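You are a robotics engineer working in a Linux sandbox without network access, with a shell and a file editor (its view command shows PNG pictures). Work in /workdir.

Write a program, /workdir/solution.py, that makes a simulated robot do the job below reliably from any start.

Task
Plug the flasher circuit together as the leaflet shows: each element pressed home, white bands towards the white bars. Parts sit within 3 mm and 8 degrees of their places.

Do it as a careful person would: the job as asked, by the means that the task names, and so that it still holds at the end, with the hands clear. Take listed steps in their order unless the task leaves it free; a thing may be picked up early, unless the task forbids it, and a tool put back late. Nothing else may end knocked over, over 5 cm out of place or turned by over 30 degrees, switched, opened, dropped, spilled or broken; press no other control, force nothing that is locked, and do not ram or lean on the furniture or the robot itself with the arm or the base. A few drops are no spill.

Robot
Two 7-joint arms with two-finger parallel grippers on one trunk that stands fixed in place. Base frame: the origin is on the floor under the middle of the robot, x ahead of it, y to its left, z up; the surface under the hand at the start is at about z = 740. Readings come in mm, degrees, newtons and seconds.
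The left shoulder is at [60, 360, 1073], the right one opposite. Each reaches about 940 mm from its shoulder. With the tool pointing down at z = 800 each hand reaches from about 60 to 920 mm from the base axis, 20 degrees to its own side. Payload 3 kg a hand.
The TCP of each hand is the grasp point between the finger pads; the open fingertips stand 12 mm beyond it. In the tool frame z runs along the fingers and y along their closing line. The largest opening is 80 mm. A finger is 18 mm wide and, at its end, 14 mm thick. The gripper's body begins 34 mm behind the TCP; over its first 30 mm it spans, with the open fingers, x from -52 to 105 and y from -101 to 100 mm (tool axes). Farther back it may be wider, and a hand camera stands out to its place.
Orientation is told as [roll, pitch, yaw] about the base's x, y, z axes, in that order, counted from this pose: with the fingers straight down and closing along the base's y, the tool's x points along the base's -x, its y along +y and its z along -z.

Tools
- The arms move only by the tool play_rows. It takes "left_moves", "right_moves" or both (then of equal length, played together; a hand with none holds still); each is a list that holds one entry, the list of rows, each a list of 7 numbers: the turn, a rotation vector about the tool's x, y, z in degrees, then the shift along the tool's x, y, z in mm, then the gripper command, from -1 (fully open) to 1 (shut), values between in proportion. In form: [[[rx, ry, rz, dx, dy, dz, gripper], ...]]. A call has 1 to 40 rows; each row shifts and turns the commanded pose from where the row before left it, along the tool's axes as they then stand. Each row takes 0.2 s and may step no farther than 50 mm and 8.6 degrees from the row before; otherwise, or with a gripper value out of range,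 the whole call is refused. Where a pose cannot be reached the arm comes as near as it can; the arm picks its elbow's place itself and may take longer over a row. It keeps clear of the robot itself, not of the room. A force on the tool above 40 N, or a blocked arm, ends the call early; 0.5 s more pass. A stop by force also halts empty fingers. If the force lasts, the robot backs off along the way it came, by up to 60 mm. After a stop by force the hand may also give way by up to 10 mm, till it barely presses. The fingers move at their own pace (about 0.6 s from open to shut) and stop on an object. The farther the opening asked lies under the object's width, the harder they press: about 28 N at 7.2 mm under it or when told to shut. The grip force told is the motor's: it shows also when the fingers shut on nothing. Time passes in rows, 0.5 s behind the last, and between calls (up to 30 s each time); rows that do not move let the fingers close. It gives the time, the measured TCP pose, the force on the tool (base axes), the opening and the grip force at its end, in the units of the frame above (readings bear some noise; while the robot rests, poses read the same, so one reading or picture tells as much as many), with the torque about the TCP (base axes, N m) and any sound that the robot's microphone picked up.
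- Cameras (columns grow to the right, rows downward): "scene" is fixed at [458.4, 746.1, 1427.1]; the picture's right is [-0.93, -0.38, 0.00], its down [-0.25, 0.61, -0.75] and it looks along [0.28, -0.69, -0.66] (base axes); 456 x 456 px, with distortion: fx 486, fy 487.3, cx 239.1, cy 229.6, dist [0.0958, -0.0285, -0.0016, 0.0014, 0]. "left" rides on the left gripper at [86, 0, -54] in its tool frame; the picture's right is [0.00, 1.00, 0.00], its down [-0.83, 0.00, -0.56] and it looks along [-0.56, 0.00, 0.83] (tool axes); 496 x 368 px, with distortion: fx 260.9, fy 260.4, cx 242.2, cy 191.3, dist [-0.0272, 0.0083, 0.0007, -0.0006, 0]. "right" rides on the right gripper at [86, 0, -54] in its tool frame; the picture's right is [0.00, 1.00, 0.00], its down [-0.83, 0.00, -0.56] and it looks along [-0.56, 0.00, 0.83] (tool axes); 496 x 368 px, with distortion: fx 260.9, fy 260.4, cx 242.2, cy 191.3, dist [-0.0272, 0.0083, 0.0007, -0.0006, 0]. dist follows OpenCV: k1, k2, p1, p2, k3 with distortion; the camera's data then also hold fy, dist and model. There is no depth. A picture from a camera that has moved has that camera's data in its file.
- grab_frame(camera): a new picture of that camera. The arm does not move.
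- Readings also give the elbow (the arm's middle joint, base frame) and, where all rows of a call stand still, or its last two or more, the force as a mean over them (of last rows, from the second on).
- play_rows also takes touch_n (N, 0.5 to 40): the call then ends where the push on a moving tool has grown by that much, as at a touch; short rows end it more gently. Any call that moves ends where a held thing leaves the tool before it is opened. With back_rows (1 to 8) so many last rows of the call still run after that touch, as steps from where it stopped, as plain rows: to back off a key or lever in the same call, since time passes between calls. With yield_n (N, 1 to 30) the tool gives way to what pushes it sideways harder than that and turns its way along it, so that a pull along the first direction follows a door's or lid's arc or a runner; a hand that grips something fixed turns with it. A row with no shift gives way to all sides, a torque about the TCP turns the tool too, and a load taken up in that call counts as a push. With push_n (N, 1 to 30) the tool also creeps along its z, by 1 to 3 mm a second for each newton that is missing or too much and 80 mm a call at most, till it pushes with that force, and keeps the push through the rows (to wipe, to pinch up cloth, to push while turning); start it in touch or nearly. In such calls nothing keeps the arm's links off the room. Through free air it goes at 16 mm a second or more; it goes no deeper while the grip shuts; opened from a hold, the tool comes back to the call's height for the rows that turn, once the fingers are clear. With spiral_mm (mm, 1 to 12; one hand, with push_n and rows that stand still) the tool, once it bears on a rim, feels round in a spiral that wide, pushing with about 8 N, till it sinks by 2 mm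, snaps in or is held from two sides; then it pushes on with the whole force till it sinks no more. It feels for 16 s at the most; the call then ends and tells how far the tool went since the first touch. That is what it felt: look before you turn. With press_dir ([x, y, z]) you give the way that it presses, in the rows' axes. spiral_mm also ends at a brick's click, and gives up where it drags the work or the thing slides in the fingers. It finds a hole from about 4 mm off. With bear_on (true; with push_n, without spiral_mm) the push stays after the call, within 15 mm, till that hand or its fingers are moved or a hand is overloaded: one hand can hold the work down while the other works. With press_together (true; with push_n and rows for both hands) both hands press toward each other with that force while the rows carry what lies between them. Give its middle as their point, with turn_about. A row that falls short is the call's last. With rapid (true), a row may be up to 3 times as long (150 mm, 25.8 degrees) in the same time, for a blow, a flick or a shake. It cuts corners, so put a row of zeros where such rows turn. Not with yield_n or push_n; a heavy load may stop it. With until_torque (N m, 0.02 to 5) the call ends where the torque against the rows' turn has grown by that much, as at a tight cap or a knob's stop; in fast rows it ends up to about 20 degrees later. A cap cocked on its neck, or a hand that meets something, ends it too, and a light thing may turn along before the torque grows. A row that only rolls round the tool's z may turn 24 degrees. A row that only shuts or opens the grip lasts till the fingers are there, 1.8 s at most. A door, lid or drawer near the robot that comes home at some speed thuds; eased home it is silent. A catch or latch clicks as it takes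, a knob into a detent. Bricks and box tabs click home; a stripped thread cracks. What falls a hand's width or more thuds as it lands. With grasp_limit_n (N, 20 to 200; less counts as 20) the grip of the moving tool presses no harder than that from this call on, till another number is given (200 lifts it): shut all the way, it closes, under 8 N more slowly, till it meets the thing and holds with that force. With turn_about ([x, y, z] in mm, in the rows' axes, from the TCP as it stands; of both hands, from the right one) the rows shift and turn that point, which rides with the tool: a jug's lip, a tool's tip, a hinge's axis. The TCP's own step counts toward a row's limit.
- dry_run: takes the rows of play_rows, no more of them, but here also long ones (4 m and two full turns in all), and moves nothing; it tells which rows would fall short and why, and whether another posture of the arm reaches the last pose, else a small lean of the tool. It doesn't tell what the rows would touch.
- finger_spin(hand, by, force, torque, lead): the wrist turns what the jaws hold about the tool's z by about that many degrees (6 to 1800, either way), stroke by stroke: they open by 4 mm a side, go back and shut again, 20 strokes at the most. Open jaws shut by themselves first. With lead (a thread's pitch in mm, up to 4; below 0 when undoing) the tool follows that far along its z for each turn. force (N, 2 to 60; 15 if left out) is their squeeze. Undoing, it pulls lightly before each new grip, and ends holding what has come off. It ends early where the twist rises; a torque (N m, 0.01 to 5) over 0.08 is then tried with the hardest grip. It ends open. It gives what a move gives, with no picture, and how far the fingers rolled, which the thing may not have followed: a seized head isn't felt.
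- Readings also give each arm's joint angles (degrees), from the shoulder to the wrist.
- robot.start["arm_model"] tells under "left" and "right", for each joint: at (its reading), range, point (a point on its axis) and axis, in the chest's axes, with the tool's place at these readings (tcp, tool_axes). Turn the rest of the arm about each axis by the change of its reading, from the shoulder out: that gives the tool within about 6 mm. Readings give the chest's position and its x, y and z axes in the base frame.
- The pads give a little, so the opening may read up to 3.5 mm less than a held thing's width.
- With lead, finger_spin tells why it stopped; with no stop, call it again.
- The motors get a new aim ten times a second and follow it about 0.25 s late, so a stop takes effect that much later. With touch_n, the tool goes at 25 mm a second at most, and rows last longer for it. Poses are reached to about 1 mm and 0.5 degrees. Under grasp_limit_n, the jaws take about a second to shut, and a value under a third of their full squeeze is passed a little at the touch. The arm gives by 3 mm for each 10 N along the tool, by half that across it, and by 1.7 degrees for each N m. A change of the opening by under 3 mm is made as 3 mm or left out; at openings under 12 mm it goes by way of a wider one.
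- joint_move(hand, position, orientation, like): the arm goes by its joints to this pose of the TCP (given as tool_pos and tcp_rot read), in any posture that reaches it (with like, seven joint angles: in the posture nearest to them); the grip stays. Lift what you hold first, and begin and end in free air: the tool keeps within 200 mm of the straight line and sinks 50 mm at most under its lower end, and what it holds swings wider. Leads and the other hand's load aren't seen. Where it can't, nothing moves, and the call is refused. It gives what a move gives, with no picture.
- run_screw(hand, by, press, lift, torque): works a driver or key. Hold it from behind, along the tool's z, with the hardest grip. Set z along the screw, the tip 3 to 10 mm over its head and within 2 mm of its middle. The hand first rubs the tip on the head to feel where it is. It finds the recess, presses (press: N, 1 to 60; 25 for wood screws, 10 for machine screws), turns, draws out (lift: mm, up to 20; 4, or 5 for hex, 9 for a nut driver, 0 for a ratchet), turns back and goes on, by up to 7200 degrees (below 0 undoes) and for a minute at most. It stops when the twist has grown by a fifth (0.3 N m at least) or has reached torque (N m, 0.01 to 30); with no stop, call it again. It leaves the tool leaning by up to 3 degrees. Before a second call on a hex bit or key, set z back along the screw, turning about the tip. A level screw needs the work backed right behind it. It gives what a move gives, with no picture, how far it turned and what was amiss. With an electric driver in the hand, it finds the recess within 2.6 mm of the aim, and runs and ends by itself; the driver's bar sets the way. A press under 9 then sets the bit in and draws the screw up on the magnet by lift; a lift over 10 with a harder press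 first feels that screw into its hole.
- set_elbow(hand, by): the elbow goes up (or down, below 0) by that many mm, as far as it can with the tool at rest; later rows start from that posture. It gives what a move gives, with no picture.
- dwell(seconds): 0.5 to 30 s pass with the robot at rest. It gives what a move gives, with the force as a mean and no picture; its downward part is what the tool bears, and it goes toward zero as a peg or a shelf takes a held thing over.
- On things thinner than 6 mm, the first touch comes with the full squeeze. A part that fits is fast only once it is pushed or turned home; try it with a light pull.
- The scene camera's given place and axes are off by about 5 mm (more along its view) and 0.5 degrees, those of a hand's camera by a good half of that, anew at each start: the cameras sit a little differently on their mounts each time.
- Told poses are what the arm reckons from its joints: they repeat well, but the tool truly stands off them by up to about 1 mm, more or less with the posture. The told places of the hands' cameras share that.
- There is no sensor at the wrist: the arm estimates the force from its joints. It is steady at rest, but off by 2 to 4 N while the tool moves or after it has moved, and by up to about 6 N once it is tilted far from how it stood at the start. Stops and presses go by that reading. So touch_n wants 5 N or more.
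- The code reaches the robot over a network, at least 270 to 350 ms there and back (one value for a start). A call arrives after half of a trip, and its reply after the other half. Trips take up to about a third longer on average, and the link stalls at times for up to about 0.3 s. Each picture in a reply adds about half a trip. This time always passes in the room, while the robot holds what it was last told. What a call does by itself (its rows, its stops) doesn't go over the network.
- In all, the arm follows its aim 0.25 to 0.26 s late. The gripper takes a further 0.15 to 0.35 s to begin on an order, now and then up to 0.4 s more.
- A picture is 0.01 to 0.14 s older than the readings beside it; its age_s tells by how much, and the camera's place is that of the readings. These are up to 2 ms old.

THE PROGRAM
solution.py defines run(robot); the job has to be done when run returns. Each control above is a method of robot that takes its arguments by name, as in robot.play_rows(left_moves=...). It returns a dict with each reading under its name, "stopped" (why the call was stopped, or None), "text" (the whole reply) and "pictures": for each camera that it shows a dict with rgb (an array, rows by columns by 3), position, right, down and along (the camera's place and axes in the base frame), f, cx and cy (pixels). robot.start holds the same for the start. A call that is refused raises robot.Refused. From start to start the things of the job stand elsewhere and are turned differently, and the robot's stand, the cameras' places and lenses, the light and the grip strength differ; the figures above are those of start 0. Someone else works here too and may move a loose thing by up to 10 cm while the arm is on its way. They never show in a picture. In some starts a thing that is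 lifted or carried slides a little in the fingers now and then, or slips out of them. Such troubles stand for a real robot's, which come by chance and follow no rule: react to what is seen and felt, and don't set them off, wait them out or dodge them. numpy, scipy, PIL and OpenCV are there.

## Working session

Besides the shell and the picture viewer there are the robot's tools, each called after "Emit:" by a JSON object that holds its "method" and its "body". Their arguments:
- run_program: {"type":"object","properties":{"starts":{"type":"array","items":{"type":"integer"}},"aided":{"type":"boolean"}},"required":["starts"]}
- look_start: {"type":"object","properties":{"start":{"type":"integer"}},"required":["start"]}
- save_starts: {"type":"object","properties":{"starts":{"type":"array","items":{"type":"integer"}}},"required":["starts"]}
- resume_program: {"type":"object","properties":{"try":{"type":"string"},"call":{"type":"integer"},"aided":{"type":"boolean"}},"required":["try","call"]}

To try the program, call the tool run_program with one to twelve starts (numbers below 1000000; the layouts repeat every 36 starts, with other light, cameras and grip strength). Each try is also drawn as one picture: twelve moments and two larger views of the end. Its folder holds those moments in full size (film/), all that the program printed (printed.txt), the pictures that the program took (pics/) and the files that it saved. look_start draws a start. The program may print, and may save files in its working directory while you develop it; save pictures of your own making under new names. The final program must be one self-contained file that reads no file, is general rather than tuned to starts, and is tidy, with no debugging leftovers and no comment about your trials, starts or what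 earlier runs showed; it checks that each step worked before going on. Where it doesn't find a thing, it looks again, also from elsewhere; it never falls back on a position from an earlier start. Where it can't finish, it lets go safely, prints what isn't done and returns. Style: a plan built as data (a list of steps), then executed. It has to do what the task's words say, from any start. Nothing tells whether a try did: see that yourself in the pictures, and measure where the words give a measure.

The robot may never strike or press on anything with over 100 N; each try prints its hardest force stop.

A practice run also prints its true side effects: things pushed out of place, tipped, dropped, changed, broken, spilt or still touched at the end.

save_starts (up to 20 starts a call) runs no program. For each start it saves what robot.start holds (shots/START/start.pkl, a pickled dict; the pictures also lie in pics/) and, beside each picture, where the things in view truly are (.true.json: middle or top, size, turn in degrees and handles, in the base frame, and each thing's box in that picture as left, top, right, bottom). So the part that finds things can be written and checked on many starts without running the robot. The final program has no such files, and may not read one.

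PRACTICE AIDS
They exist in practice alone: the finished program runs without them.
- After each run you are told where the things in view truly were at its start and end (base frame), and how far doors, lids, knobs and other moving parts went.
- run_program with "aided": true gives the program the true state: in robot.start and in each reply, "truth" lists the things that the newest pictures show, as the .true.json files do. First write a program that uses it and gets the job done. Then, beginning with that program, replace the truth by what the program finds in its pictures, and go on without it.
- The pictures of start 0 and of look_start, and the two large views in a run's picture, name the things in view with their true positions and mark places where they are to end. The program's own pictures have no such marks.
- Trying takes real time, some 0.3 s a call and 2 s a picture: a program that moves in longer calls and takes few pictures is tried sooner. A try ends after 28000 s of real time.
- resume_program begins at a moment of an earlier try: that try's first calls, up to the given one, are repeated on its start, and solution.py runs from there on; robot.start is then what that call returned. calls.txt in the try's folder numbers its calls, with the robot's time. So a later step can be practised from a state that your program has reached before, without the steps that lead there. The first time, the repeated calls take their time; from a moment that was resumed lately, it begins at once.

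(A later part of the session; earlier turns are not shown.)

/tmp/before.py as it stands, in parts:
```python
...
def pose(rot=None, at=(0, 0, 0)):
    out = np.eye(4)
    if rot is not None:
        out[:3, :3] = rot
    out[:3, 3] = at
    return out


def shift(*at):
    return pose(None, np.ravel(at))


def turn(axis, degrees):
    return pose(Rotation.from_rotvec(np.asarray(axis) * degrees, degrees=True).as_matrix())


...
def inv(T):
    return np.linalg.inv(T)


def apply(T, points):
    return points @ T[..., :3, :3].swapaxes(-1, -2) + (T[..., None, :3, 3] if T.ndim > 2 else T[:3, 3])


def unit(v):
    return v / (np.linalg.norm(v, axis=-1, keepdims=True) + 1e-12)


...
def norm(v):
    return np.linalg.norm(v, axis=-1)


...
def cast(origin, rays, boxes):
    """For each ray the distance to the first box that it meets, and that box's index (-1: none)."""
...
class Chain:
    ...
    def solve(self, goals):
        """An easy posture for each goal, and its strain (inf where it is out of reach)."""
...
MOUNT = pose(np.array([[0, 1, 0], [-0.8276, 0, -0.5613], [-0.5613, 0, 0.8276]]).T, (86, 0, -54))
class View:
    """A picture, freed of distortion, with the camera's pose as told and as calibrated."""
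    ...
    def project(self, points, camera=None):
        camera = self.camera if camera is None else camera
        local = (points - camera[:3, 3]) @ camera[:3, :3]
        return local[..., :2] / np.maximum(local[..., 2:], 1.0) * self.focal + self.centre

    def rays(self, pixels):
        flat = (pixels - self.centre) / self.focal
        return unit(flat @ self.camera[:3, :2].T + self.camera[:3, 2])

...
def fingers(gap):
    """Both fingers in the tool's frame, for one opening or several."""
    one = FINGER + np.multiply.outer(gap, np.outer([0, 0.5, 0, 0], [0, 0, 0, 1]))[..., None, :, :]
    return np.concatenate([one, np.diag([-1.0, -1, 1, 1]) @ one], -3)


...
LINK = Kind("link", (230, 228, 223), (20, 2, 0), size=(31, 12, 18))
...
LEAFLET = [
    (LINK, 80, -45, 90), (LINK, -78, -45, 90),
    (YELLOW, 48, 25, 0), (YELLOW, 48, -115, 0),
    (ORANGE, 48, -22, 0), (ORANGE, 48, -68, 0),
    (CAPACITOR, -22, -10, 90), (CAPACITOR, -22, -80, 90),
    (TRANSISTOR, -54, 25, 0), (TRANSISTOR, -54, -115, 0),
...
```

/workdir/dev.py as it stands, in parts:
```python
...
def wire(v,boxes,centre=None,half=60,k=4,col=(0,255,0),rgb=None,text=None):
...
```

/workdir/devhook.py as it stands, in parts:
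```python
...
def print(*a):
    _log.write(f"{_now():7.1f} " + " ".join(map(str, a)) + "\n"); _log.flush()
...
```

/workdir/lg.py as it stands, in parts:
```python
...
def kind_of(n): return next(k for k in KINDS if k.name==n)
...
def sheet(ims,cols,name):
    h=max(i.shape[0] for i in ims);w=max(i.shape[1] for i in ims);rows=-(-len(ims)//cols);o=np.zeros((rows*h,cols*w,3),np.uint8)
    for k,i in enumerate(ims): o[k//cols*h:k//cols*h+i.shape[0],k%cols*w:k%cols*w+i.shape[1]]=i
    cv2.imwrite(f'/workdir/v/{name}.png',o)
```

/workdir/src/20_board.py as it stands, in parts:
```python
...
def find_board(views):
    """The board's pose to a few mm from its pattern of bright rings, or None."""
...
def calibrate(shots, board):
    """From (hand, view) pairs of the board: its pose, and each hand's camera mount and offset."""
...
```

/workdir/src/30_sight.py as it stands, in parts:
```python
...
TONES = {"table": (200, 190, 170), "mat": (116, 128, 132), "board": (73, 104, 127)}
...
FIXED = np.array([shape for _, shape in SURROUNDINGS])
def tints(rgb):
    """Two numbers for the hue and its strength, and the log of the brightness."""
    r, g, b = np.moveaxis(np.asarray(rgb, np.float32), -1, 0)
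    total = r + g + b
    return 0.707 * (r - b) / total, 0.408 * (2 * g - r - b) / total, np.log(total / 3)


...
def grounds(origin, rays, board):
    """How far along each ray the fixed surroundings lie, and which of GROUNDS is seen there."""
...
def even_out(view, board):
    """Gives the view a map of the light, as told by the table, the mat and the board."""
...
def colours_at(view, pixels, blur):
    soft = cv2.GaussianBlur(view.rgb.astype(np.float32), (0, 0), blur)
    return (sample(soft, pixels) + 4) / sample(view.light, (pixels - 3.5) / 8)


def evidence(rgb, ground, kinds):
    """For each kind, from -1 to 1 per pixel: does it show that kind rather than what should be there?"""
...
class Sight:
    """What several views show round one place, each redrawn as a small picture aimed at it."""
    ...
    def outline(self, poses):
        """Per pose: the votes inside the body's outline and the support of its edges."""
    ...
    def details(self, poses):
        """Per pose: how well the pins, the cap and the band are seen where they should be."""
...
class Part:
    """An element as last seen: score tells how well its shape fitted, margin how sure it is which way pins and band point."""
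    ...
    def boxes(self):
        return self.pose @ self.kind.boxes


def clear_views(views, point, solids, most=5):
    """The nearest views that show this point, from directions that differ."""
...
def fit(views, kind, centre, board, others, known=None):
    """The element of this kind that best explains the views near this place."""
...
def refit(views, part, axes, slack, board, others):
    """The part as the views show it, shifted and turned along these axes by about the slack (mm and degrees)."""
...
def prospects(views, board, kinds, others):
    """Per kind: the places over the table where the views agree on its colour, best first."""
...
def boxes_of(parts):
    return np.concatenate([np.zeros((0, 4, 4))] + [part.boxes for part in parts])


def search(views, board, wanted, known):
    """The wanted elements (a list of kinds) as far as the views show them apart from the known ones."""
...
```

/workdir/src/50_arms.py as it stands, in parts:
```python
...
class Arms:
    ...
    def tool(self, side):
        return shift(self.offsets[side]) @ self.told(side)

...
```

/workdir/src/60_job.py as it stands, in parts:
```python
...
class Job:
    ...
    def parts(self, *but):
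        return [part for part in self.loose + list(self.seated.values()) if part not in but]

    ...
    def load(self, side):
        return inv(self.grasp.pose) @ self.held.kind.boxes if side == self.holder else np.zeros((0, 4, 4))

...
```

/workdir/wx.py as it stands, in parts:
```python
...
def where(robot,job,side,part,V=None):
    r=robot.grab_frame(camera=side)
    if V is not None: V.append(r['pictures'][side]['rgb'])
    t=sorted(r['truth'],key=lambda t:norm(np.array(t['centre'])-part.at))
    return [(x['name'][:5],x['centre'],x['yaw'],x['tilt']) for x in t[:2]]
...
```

View /workdir/v/a.png

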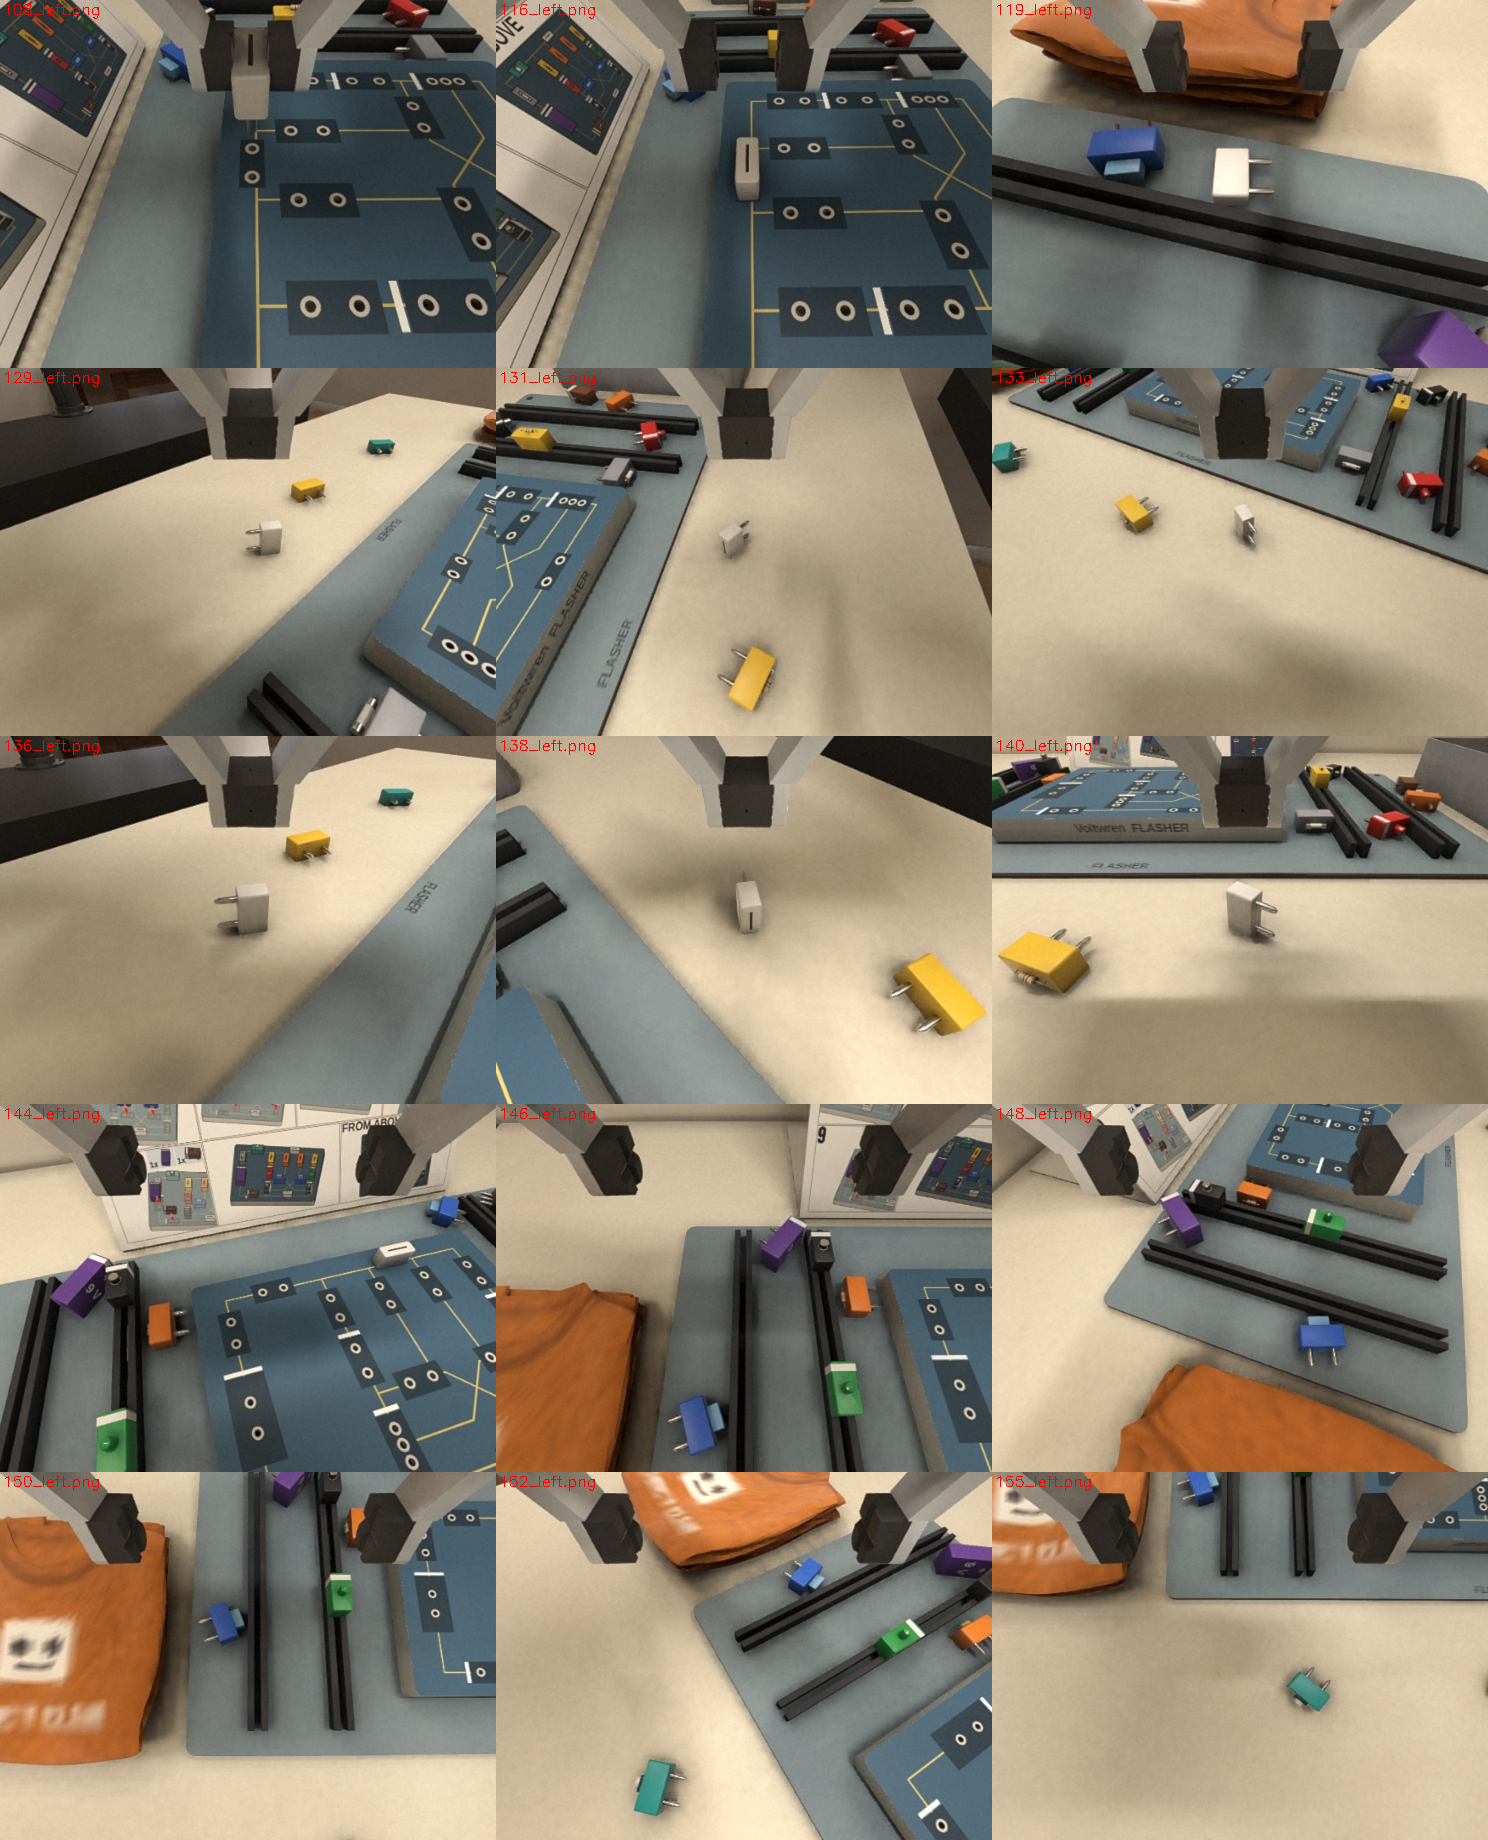

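```bash
cd /workdir; export OMP_NUM_THREADS=1; cat > tidylog.py <<'E'
from lg import *
import json
class Tidy:
    "views of a tidy run, from its saved pictures"
    def __init__(s,run):
        s.D=f'/workdir/runs/{run}/pics/'
        s.files={}
        for f in glob.glob(s.D+'*.png'):
            n,c=f.split('/')[-1][:-4].split('_')
            if int(n): s.files[int(n)]=(c,f)
        s.ns=sorted(s.files);s.views={}
        cf=f'/workdir/runs/{run}/cal3.pkl'
        if not os.path.exists(cf):
            shots=[(s.files[n][0],s.raw(n)) for n in s.ns[:28]]
            B=find_board([shots[0][1],shots[1][1]])
            pickle.dump(calibrate([shots[i] for i in (0,1,2,3,4,5,6,15,16,17,18,19)],B),open(cf,'wb'))
        s.board,s.mounts,s.offsets=pickle.load(open(cf,'rb'))
    def raw(s,n):
        c,f=s.files[n];j=json.load(open(f[:-4]+'.json'));j['rgb']=cv2.imread(f)[:,:,::-1]
        v=View(j);v.tool=v.camera@inv(MOUNT);v.side=c;return v
    def v(s,n,gap=80.):
        if n not in s.views:
            v=s.raw(n);v.tool=shift(s.offsets[v.side])@v.tool;v.camera=v.tool@s.mounts[v.side];v.hands=v.tool@fingers(gap);even_out(v,s.board);s.views[n]=v
        return s.views[n]
E
cat > t177.py <<'E'
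from tidylog import *
L=Tidy('036_start177');print(L.ns[:32]);print(L.board,L.offsets)
at=np.array([488,-37,755.])
ims=[]
for ns in ((129,131,133),(136,138,140)):
    V=[L.v(n,0.) for n in ns]
    h=prospects(V,L.board,[LINK],np.zeros((0,4,4)))[LINK][:4];print(h)
    p=fit(V,LINK,h[0][1],L.board,np.zeros((0,4,4)))
    print(p.pose,p.score,p.margin,p.trust)
    ims+=[wire(v,list(p.boxes[:2]),p.at,40,4) for v in V]
sheet(ims,3,'a')
E
python t177.py
```

```text
[2, 4, 8, 11, 13, 16, 18, 21, 23, 26, 28, 31, 33, 36, 38, 42, 45, 47, 50, 52, 55, 57, 60, 62, 65, 67, 70, 72, 76, 79, 81, 87]
[[  1.    -0.     0.   700.26]
 [  0.     1.     0.    73.61]
 [  0.     0.     1.   770.15]
 [  0.     0.     0.     1.  ]] {'left': array([ 0.55, -0.19,  0.23]), 'right': array([-0.55,  0.19, -0.29])}
[(np.float32(1.0236828), array([623.34, -98.43, 754.15])), (np.float32(0.9241787), array([494.31, -29.49, 774.15])), (np.float32(0.66300726), array([ 638.43, -269.42,  774.15])), (np.float32(0.6192127), array([ 686.43, -272.4 ,  774.15]))]
[[  0.08  -0.01  -1.   631.14]
 [  0.99  -0.09   0.08 -97.01]
 [ -0.09  -1.     0.   758.57]
 [  0.     0.     0.     1.  ]] 0.24496086543747383 0.4648247433618955 0.43089076278223204
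[(np.float32(1.1563231), array([ 626.34, -101.43,  754.15])), (np.float32(1.0096802), array([494.31, -29.49, 774.15])), (np.float32(0.77354825), array([ 662.43, -263.41,  774.15])), (np.float32(0.4937798), array([ 551.44, -287.46,  754.15]))]
[[ -0.17   0.31  -0.94 643.86]
 [ -0.98   0.01   0.18 -98.55]
 [  0.06   0.95   0.31 756.5 ]
 [  0.     0.     0.     1.  ]] 0.04084476966277763 0.03415221001178025 0.05450565366748973
```

View /workdir/v/a.png

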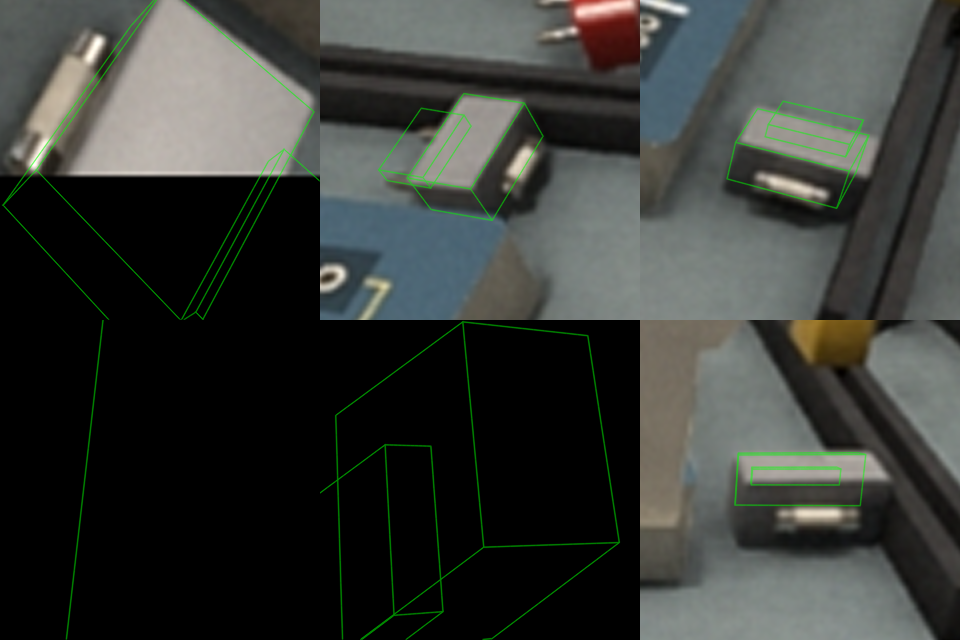

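```bash
cd /workdir; export OMP_NUM_THREADS=1; cat > t177.py <<'E'
from tidylog import *
L=Tidy('036_start177')
at=np.array([494.3,-29.5,774.])
ims=[]
E0=np.zeros((0,4,4))
for ns in ((129,131,133),(136,138,140)):
    V=[L.v(n,0.) for n in ns]
    p=fit(V,LINK,at,L.board,E0)
    print(p.pose,p.score,p.margin,p.trust)
    ims+=[wire(v,list(p.boxes[:2]),p.at,40,4) for v in V]
    T=shift(494,-30,755.5)
    best=max((refit(V,Part(LINK,T@turn(Z,y)@turn(Y,90)),np.eye(3),np.array([4,4,.4,.7,.7,15]),L.board,E0) for y in range(0,360,30)),key=lambda p:p.score)
    print('true',best.pose,best.score,best.margin,best.trust)
    s=Sight(V,LINK,best.at,40,L.board,E0);print(s.outline(np.array([best.pose,p.pose])),s.details(np.array([best.pose,p.pose])))
    ims+=[wire(v,list(best.boxes[:2]),best.at,40,4) for v in V]
    for v in V:
        px=np.stack(np.meshgrid(np.arange(v.size[0]),np.arange(v.size[1])),-1).astype(float)
        g=grounds(v.camera[:3,3],v.rays(px),L.board)[1]
        e=evidence(colours_at(v,px,.7),g,[LINK])[0]
        ims.append(wire(v,list(best.boxes[:1]),best.at,40,4,rgb=np.uint8(np.dstack([e]*3)*127+128)))
sheet(ims,6,'a')
E
python t177.py
```

```text
[[  0.    -0.79   0.62 493.47]
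 [ -0.     0.62   0.79 -29.61]
 [ -1.    -0.    -0.   755.38]
 [  0.     0.     0.     1.  ]] 0.18831111958757424 0.677176862828121 0.4591818647188226
true [[  0.    -0.77   0.64 493.44]
 [  0.     0.64   0.77 -29.51]
 [ -1.     0.     0.   755.15]
 [  0.     0.     0.     1.  ]] 0.1901823241602497 0.6644162786956804 0.45594883563852184
(array([-0.3, -0.3]), array([0.29, 0.28])) [0.41 0.39]
[[ -0.01  -0.81   0.59 493.07]
 [ -0.     0.59   0.81 -29.59]
 [ -1.     0.01  -0.01 755.08]
 [  0.     0.     0.     1.  ]] 0.24404089539552828 0.2480515492535733 0.3432615150969576
true [[ -0.01  -0.8    0.61 493.15]
 [  0.     0.61   0.8  -29.61]
 [ -1.     0.01  -0.   755.22]
 [  0.     0.     0.     1.  ]] 0.24760481646711574 0.2518168418798572 0.3483315532190586
(array([-0.28, -0.29]), array([0.4 , 0.41])) [0.2 0.2]
```

View /workdir/v/a.png

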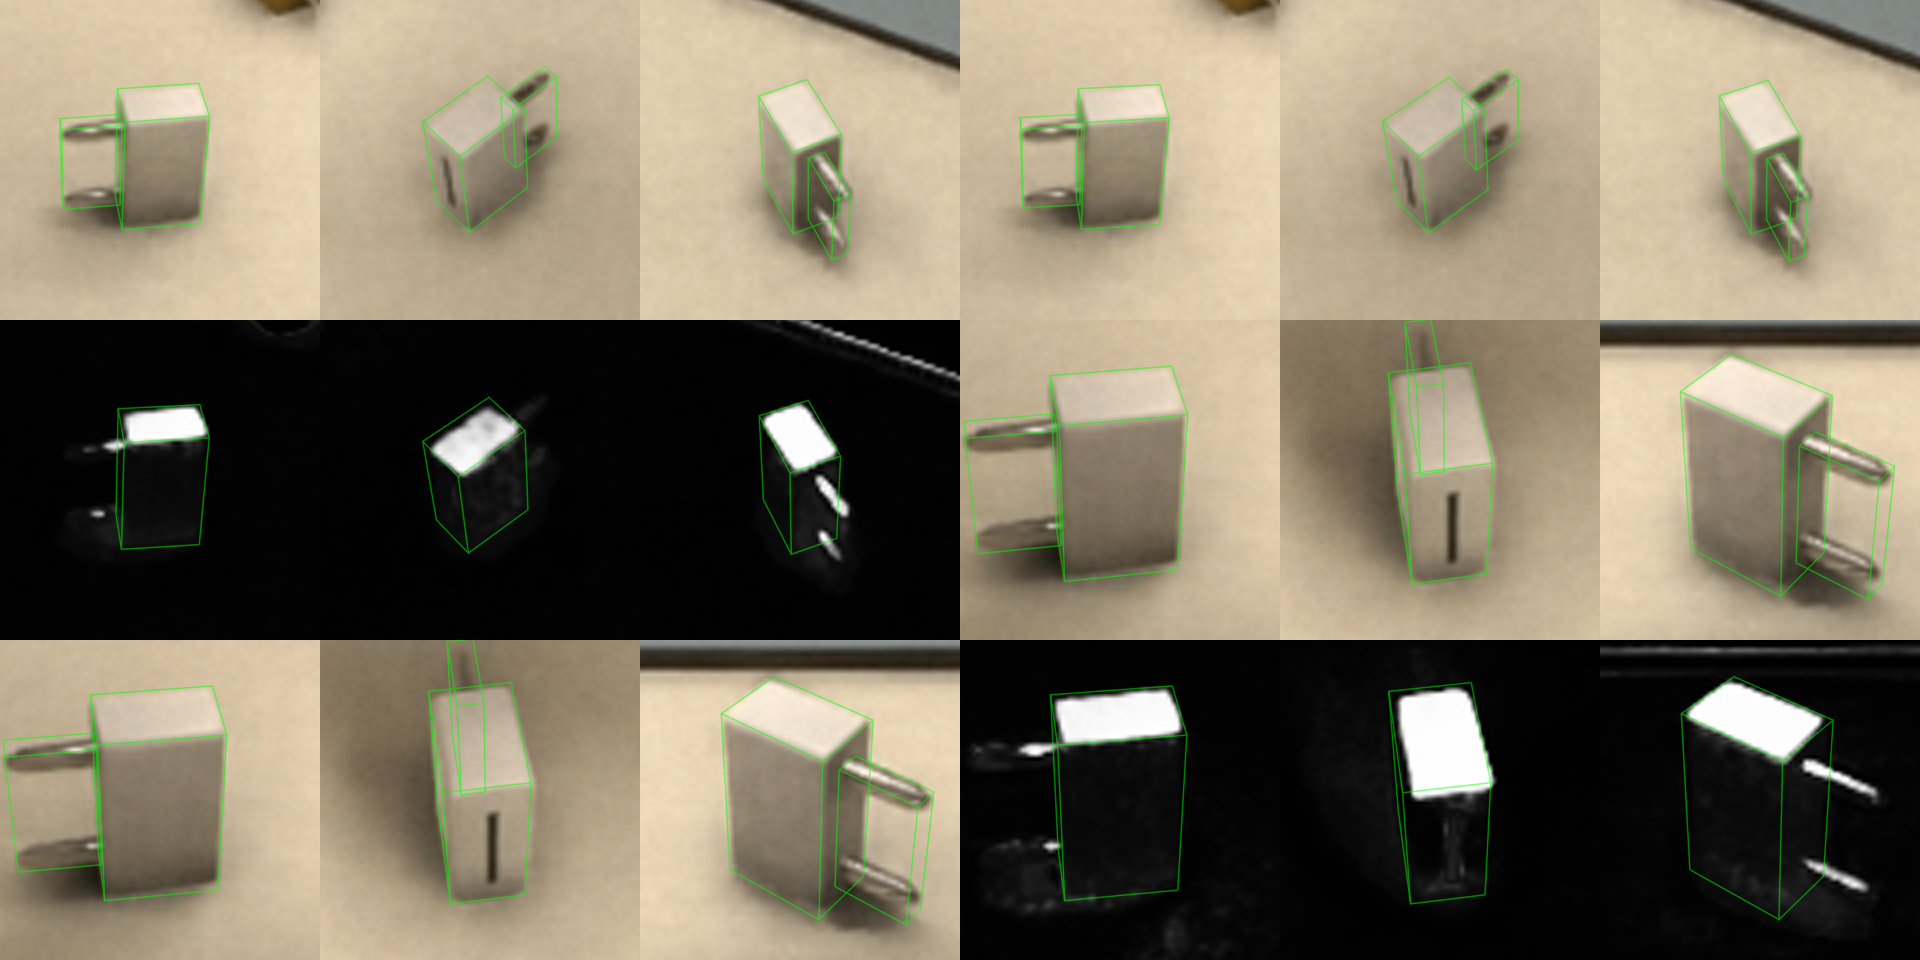

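```bash
cd /workdir; export OMP_NUM_THREADS=1; cat > t177b.py <<'E'
from tidylog import *
L=Tidy('036_start177')
T=np.array([[0,-.8,.6,493.2],[0,.6,.8,-29.6],[-1,0,0,755.2],[0,0,0,1]])
print('table',np.array(tints(TONES['table'])),'link',np.array(tints(LINK.colour)))
np.set_printoptions(precision=3)
for n in (129,131,133,136,138,140):
    v=L.v(n,0.)
    for name,P in (('top',[-15.5,0,0]),('+y hi',[-9,6,0]),('+y mid',[0,6,0]),('+y lo',[9,6,0]),('-y hi',[-9,-6,0]),('-y mid',[0,-6,0]),('-y lo',[9,-6,0]),('+z',[0,3.5,9]),('-z',[0,0,-9])):
        P=np.array(P,float);nrm=np.where(abs(P)==LINK.half,np.sign(P),0)
        W=apply(T,P)
        if (T[:3,:3]@nrm)@unit(v.camera[:3,3]-W)>.2:
            c=colours_at(v,v.project(W)[None],1.2)[0];print(n,name,c.round(),np.array(tints(c))-[0,0,tints(TONES['table'])[2]])
    for d in (12,18,30):
        P=np.array([[493+d*np.cos(a),-29.6+d*np.sin(a),740] for a in np.arange(0,6.28,.5)])
        P=P[cast(v.camera[:3,3],unit(P-v.camera[:3,3]),T@LINK.boxes)[1]<0]
        if len(P):
            c=colours_at(v,v.project(P),1.2);t=np.array(tints(c)).T-[0,0,tints(TONES['table'])[2]];print('   ring',d,t.mean(0),t.min(0),t.max(0))
E
python t177b.py; cat t_link2.py | head -50; cat devhook.py
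```

```text
table [0.04 0.01 5.23] link [0.01 0.   5.42]
129 top [227. 222. 211.] [0.016 0.003 0.164]
129 -y hi [153. 146. 129.] [ 0.039  0.009 -0.268]
129 -y mid [144. 136. 119.] [ 0.045  0.008 -0.339]
129 -y lo [112. 105.  92.] [ 0.047  0.008 -0.596]
   ring 12 [ 0.041  0.008 -0.279] [ 0.037  0.007 -0.898] [ 0.052  0.009 -0.074]
   ring 18 [ 0.039  0.007 -0.075] [ 0.035  0.006 -0.445] [0.049 0.009 0.037]
   ring 30 [0.037 0.007 0.027] [ 0.036  0.006 -0.028] [0.039 0.008 0.058]
131 top [213. 206. 196.] [0.02  0.002 0.093]
131 +y hi [157. 148. 134.] [ 0.037  0.005 -0.242]
131 +y mid [145. 137. 123.] [ 0.039  0.005 -0.325]
131 +y lo [129. 121. 109.] [ 0.039  0.005 -0.446]
131 +z [157. 149. 134.] [ 0.037  0.006 -0.241]
   ring 12 [ 0.043  0.008 -0.203] [ 0.04   0.008 -0.366] [ 0.046  0.009 -0.13 ]
   ring 18 [ 0.04   0.008 -0.08 ] [ 0.038  0.007 -0.414] [ 0.046  0.009 -0.007]
   ring 30 [0.038 0.007 0.009] [ 0.035  0.005 -0.017] [0.039 0.008 0.029]
133 top [228. 223. 216.] [0.012 0.001 0.175]
133 +y hi [161. 153. 139.] [ 0.035  0.006 -0.211]
133 +y mid [151. 142. 127.] [ 0.041  0.007 -0.288]
133 +y lo [143. 136. 120.] [ 0.041  0.009 -0.338]
133 -z [93. 86. 74.] [ 0.053  0.009 -0.796]
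   ring 12 [ 0.042  0.008 -0.303] [ 0.038  0.006 -0.893] [ 0.056  0.01  -0.091]
   ring 18 [ 0.039  0.007 -0.088] [ 0.036  0.006 -0.494] [0.051 0.008 0.011]
   ring 30 [0.038 0.008 0.02 ] [ 0.037  0.007 -0.019] [0.038 0.008 0.052]
136 top [229. 221. 211.] [0.019 0.001 0.168]
136 -y hi [154. 146. 130.] [ 0.039  0.008 -0.263]
136 -y mid [149. 141. 124.] [ 0.044  0.008 -0.302]
136 -y lo [121. 113. 100.] [ 0.045  0.007 -0.517]
   ring 12 [ 0.039  0.008 -0.243] [ 0.034  0.007 -1.122] [0.059 0.012 0.054]
   ring 18 [ 0.036  0.007 -0.018] [ 0.032  0.006 -0.476] [0.047 0.008 0.123]
   ring 30 [0.037 0.008 0.047] [ 0.034  0.005 -0.013] [0.038 0.009 0.088]
138 top [246. 240. 232.] [0.014 0.001 0.249]
138 +z [191. 182. 166.] [ 0.032  0.005 -0.039]
   ring 12 [ 0.043  0.009 -0.196] [ 0.039  0.006 -0.572] [ 0.051  0.011 -0.086]
   ring 18 [ 0.041  0.008 -0.099] [ 0.037  0.007 -0.549] [0.052 0.01  0.017]
   ring 30 [ 0.039  0.008 -0.009] [ 0.035  0.006 -0.26 ] [0.05  0.01  0.067]
140 top [236. 232. 222.] [0.014 0.003 0.209]
140 +y hi [150. 142. 127.] [ 0.04   0.006 -0.29 ]
140 +y mid [147. 139. 124.] [ 0.04   0.007 -0.312]
140 +y lo [128. 121. 109.] [ 0.039  0.006 -0.446]
140 -z [124. 116. 102.] [ 0.047  0.008 -0.493]
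   ring 12 [ 0.038  0.007 -0.224] [ 0.033  0.006 -1.022] [0.048 0.009 0.035]
   ring 18 [ 0.037  0.007 -0.014] [ 0.033  0.006 -0.528] [0.042 0.008 0.095]
   ring 30 [0.037 0.007 0.042] [ 0.035  0.006 -0.011] [0.038 0.008 0.103]
from t_plan import *
pl,P=load(1)
kind,x,y,yaw=LEAFLET[0];place=shift(x,y,0)@turn(Z,yaw)
links=[p for p in P if p.kind is kind];rest=[p for p in P if p.kind is not kind]
for o in [None]+rest:
    if o is not None and norm(o.at-(pl.board@place)[:3,3])>220: continue
    E=Errand(pl,kind,place,[r for r in rest if r is not o])
    print(o and (o.kind.name,apply(inv(pl.board),o.at)),[[(q.grasp.family,round(float(q.cost),1)) for q in E.plugs[h][:4]] for h in SIDES])
E=Errand(pl,kind,place,rest)
print(E.spot, pl.free_spots(P)[:3])
for spot in [E.spot,*pl.free_spots(P+[Part(kind,shift(*E.spot))])[:1]]:
  for roll in (90,-90):
    for yw in (0,90,180,270):
        p=Part(kind,shift(*spot)@shift(0,0,kind.half[1])@turn(Z,yw)@turn(X,roll));c,m=E.route(p);print(spot,roll,yw,round(c,1),desc(m))
print('noisy')
rng=np.random.default_rng(0)
for k in range(8):
    p=Part(kind,shift(*E.spot)@shift(0,0,kind.half[1])@turn(Z,rng.uniform(0,360))@turn(X,-90)@nudge(rng.normal(size=6)*[.2,.2,.2,.4,.4,.4]));c,m=E.route(p)
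    pk=pl.picks(p,E.obstacles)
    print(round(p.at[2],2),round(c,1),desc(m),sorted({o.grasp.family[:2] for o in pk}))
for g in grasps_for(kind):
    if g.family in((0,120,1,0),(0,105,1,0),(0,135,1,0)):
        T=shift(0,0,6)@turn(X,-90)@g.pose
        print(g.family,round(g.flaw,2),round(tilt(T)),lowest(T,gripper(g.width+10)).round(2),max(pl.takers(g,[o.grasp for o in E.plugs['right']])).round(1))


# ---- dev hook
import pickle as _pk, time as _tm, traceback as _tb
_log = open("log.txt", "w"); _rec = open("log.pkl", "wb"); _J = {}; _t0 = _tm.time()
np.set_printoptions(precision=1, suppress=True, linewidth=200)
def _now():
    return _J["job"].arms.state.get("time_s", 0) if "job" in _J else 0
def print(*a):
    _log.write(f"{_now():7.1f} " + " ".join(map(str, a)) + "\n"); _log.flush()
def _dump(*a):
    _pk.dump((_now(),) + a, _rec); _rec.flush()
def _rel(p):
    return apply(inv(_J["job"].board), p)
def _wrap(owner, name, after=None, before=None):
    f = getattr(owner, name) if owner is not None else globals()[name]
    def g(*a, **k):
        if before: before(*a, **k)
        r = f(*a, **k)
        if after: after(r, *a, **k)
        return r
    g.__name__ = name
    if owner is None: globals()[name] = g
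    else: setattr(owner, name, g)
class _Cap(BaseException): pass
_n = [0]
def _look(v, arms, side):
    _n[0] += 1; v.id = _n[0]; v.side = side
    _dump("view", v.id, {k: x for k, x in vars(v).items() if k != "rgb"}, cv2.imencode(".png", v.rgb)[1].tobytes())
    if _now() > 4400: raise _Cap()
_wrap(Arms, "look", _look)
_wrap(Job, "__init__", lambda r, job, robot: _J.update(job=job))
_wrap(Job, "take_stock", None, lambda job, views: job.views and (_dump("cal", job.board, job.arms.mounts, job.arms.offsets, [(v.id, v.tool, v.camera) for v in job.views]), print("board", job.board[:3, 3], round(np.degrees(job.board[1, 0]), 2), job.arms.offsets)))
_S = [0]
def _fit(r, views, kind, centre, board, others, known=None):
    _dump("fit", [v.id for v in views], kind.name, centre, others, known, r.pose, r.score, r.margin)
    if not _S[0]: print(f"      fit {kind.name} v{[v.id for v in views]} {_rel(r.at)} s{r.score:.2f} m{r.margin:.2f}")
_wrap(None, "fit", _fit)
def _search(r, views, board, wanted, known):
    _S[0] = 0
    print("    search", len(wanted), "->", [(p.kind.name[:5], _rel(p.at).round().tolist(), round(float(p.score), 2), round(float(p.margin), 2)) for p in r])
_wrap(None, "search", _search, lambda *a: _S.__setitem__(0, 1))
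def _refit(r, views, part, axes, slack, board, others):
    _dump("refit", [v.id for v in views], part.kind.name, part.pose, axes, slack, others, r.pose, r.score, r.margin)
    who = _tb.extract_stack()[-3].name
    print(f"      refit/{who} {part.kind.name} v{[v.id for v in views]} d{difference(part.pose, r.pose)} s{r.score:.2f} m{r.margin:.2f}")
_wrap(None, "refit", _refit)
def _play(r, arms, side, steps, **o):
    st = arms.state
    if "push_n" in o: print("      press", o["push_n"], o.get("spiral_mm"), "heard", st.get("heard"), "|", r, "| z", round(arms.tool(side)[2, 3], 1), np.array(st[side + "_wrist_force"]))
    elif r or st.get("heard"): print("      play", side, "stopped:", r, "heard", st.get("heard"), np.array(st[side + "_wrist_force"]), _rel(arms.tool(side)[:3, 3]) if _J["job"].board is not None else "")
_wrap(Arms, "play", _play)
_wrap(Arms, "swing", lambda r, arms, *a: (print("      swing", r, arms.state.get("heard")) if not r or arms.state.get("heard") else None))
_wrap(Arms, "grip", lambda r, arms, side, opening: print(f"      shut {side} {r}") if not opening else None)
_wrap(Job, "pick", None, lambda job, part, o: print(f"    pick {_rel(part.at)} up{part.pose[2, :3].round(1)} {o.grasp.family} w{o.grasp.width:.1f} open{o.opening:.0f} rough={o.grasp.rough} cost{o.cost:.1f} tilt{tilt(part.pose @ o.grasp.pose):.0f}"))
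_wrap(Job, "hand_over", None, lambda job, g: print(f"    pass {g.family}"))
_wrap(Job, "lay", None, lambda job, o: print(f"    lay {_rel(o.pose[:3, 3])} up{o.pose[2, :3].round(1)}"))
_wrap(Job, "plug", None, lambda job, o, step: print(f"    plug step {step} tilt{tilt(o.pose @ job.grasp.pose):.0f} cost{o.cost:.1f}"))
_wrap(Job, "find_seat", lambda r, job, view, step, seat: print("      seat off", difference(seat, r)))
_wrap(Job, "press", lambda r, job, tool, op, sp: print("      ->", r, "off", (job.arms.tool(job.holder) - tool)[:3, 3]))
_wrap(Arms, "creep", lambda r, arms, side, *g, **k: not k and print("      shove at", _rel(arms.tool(side)[:3, 3]), np.array(arms.state[side + "_wrist_force"]), np.array(arms.state[OTHER[side] + "_wrist_force"])))
_wrap(Job, "lift_off", lambda r, job, side, part, tool: print("      lifted", round((job.arms.tool(side) - tool)[2, 3], 1), round(_J["w"] - job.arms.force(side)[2], 1)), lambda job, side, part, tool: _J.update(w=job.arms.force(side)[2]))
for _name in ("survey", "comb", "recover", "put_down", "examine"):
    _wrap(Job, _name, None, lambda *a, _name=_name: print("    " + _name))
_run = run
def run(robot):
    import builtins
    try:
        _run(robot)
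    except _Cap:
        print("CAP")
    except Exception:
        print(_tb.format_exc())
    print("END wall", round(_tm.time() - _t0), "cpu", round(_tm.process_time()))
    builtins.print("=")
```

```bash
cd /workdir; export OMP_NUM_THREADS=1; cat > t177c.py <<'E'
from tidylog import *
L=Tidy('036_start177')
ims=[]
for n in [n for n in L.ns if n>=190][:30]:
    im=cv2.resize(L.raw(n).rgb[::-1,::-1,::-1].copy(),None,fx=.66,fy=.66,interpolation=cv2.INTER_AREA);cv2.putText(im,str(n),(2,14),0,.5,(0,0,255),1);ims.append(im)
sheet(ims,5,'a')
E
python t177c.py
```

```text
(no output)
```

View /workdir/v/a.png

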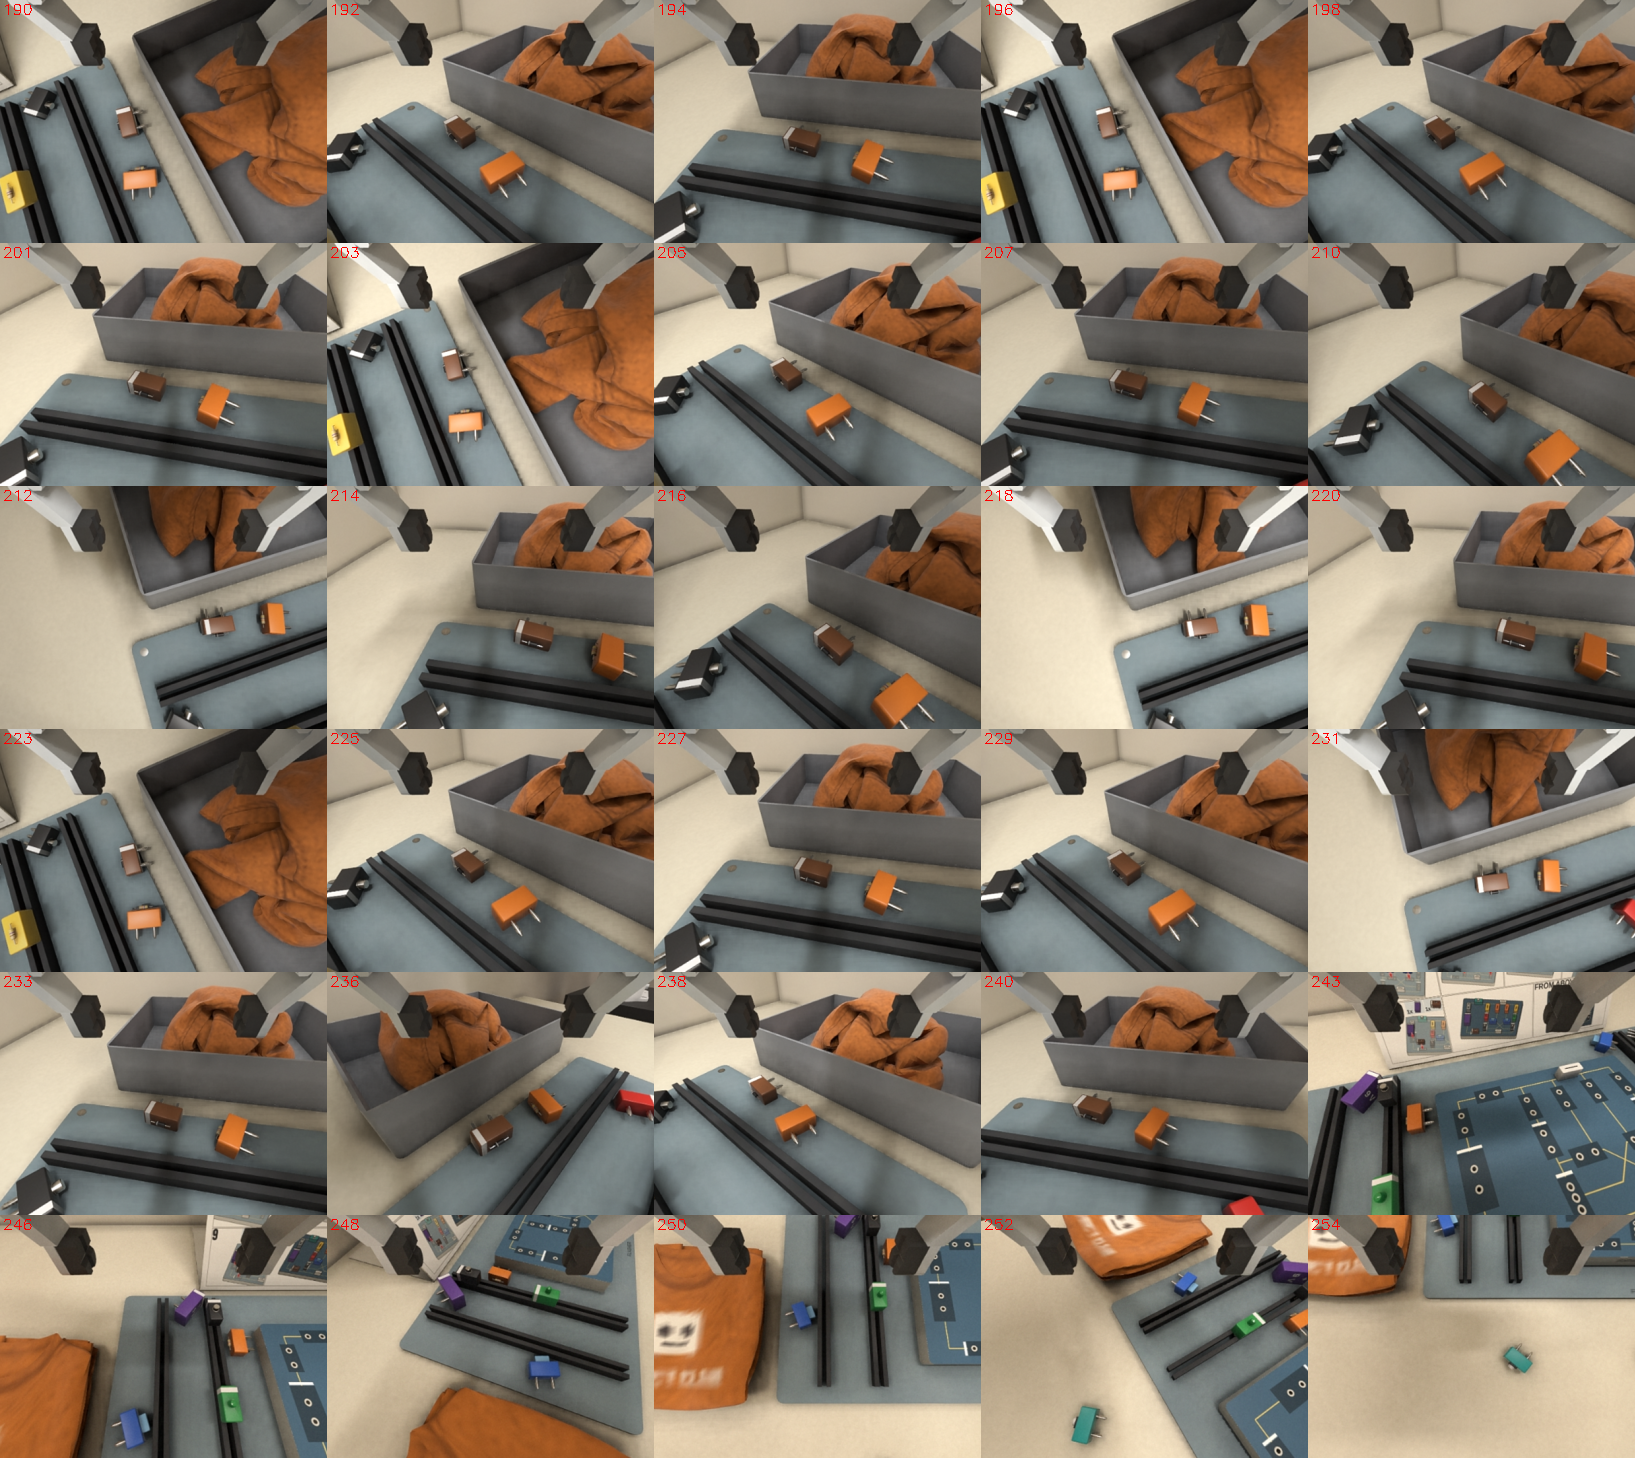

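```bash
cd /workdir; export OMP_NUM_THREADS=1; cat > t177d.py <<'E'
from tidylog import *
L=Tidy('036_start177')
E0=np.zeros((0,4,4))
first=[L.v(n) for n in L.ns[:28]]
pf='runs/036_start177/parts.pkl'
if not os.path.exists(pf):
    P=search(first,L.board,[k for k,*_ in LEAFLET],[]);pickle.dump([(p.kind.name,p.pose) for p in P],open(pf,'wb'))
P=[Part(kind_of(n),T) for n,T in pickle.load(open(pf,'rb')) if n!='link']
P.append(Part(LINK,L.board@shift(80,-45,9)@turn(Z,90)))
if __name__=='__main__':
    sv=[L.v(n) for n in L.ns if 144<=n<=187]
    print(len(sv))
    h=prospects(sv,L.board,[LINK],boxes_of(P))[LINK][:7]
    ims=[]
    for s,at in h:
        near=boxes_of(p for p in P if norm(p.at-at)<120)
        ch=clear_views(sv,at,np.r_[L.board@FIXED,near])
        if len(ch)>=2:
            p=fit(ch,LINK,at,L.board,near);print(round(float(s),2),at,len(ch),p.at,round(p.score,2),round(p.margin,2),round(p.trust,2))
    for ns in ((190,192,194),(196,198,201),(203,205,207),(210,212,214),(216,218,220),(223,225,227),(229,231,233)):
        V=[L.v(n) for n in ns]
        A=sum(np.eye(3)-np.outer(v.camera[:3,2],v.camera[:3,2]) for v in V);b=sum((np.eye(3)-np.outer(v.camera[:3,2],v.camera[:3,2]))@v.camera[:3,3] for v in V);at=np.linalg.solve(A,b)
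        near=boxes_of(p for p in P if norm(p.at-at)<200)
        p=fit(V,LINK,at,L.board,near);s=Sight(V,LINK,p.at,40,L.board,near)
        print(at,p.at,round(p.score,2),round(p.margin,2),round(p.trust,2),s.outline(p.pose[None]),s.details(p.pose[None]))
        ims+=[wire(v,list(p.boxes[:2]),p.at,50,3) for v in V]
    sheet(ims,6,'a')
E
python t177d.py
```

```text
20
1.18 [494.31 -29.49 774.15] 5 [493.22 -29.37 755.4 ] 0.32 0.65 0.59
0.85 [ 800.44 -296.34  774.15] 2 [ 796.27 -299.36  760.28] 0.33 0.14 0.39
0.84 [ 773.44 -293.35  774.15] 3 [ 780.64 -302.28  751.03] 0.26 0.57 0.49
0.78 [ 701.44 -293.39  774.15] 3 [ 710.3  -301.33  752.49] 0.17 0.29 0.28
0.76 [635.02 546.58 774.15] 3 [622.55 542.36 772.04] 0.22 0.05 0.24
0.74 [869.21 156.7  774.15] 5 [888.3  137.47 763.85] 0.09 0.34 0.22
[ 750.22 -301.51  750.82] [ 749.46 -307.76  747.76] 0.18 0.35 0.32 (array([0.05]), array([0.12])) [0.]
[ 749.62 -302.24  751.56] [ 770.84 -303.55  751.55] 0.18 0.89 0.54 (array([0.08]), array([0.13])) [0.]
[ 749.7  -302.27  749.69] [ 769.78 -304.12  750.5 ] 0.19 0.94 0.56 (array([0.08]), array([0.13])) [0.]
[ 810.61 -300.78  751.83] [ 816.82 -301.9   758.59] 0.25 0.24 0.35 (array([0.15]), array([0.16])) [-0.07]
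[ 811.48 -303.46  748.23] [ 814.55 -308.55  750.66] 0.25 0.23 0.34 (array([0.12]), array([0.17])) [0.]
[ 761.86 -301.48  750.48] [ 754.37 -307.68  747.6 ] 0.19 0.32 0.32 (array([0.07]), array([0.11])) [0.]
[ 767.34 -304.34  748.64] [ 771.66 -307.26  748.24] 0.28 0.26 0.38 (array([0.11]), array([0.19])) [0.]
```

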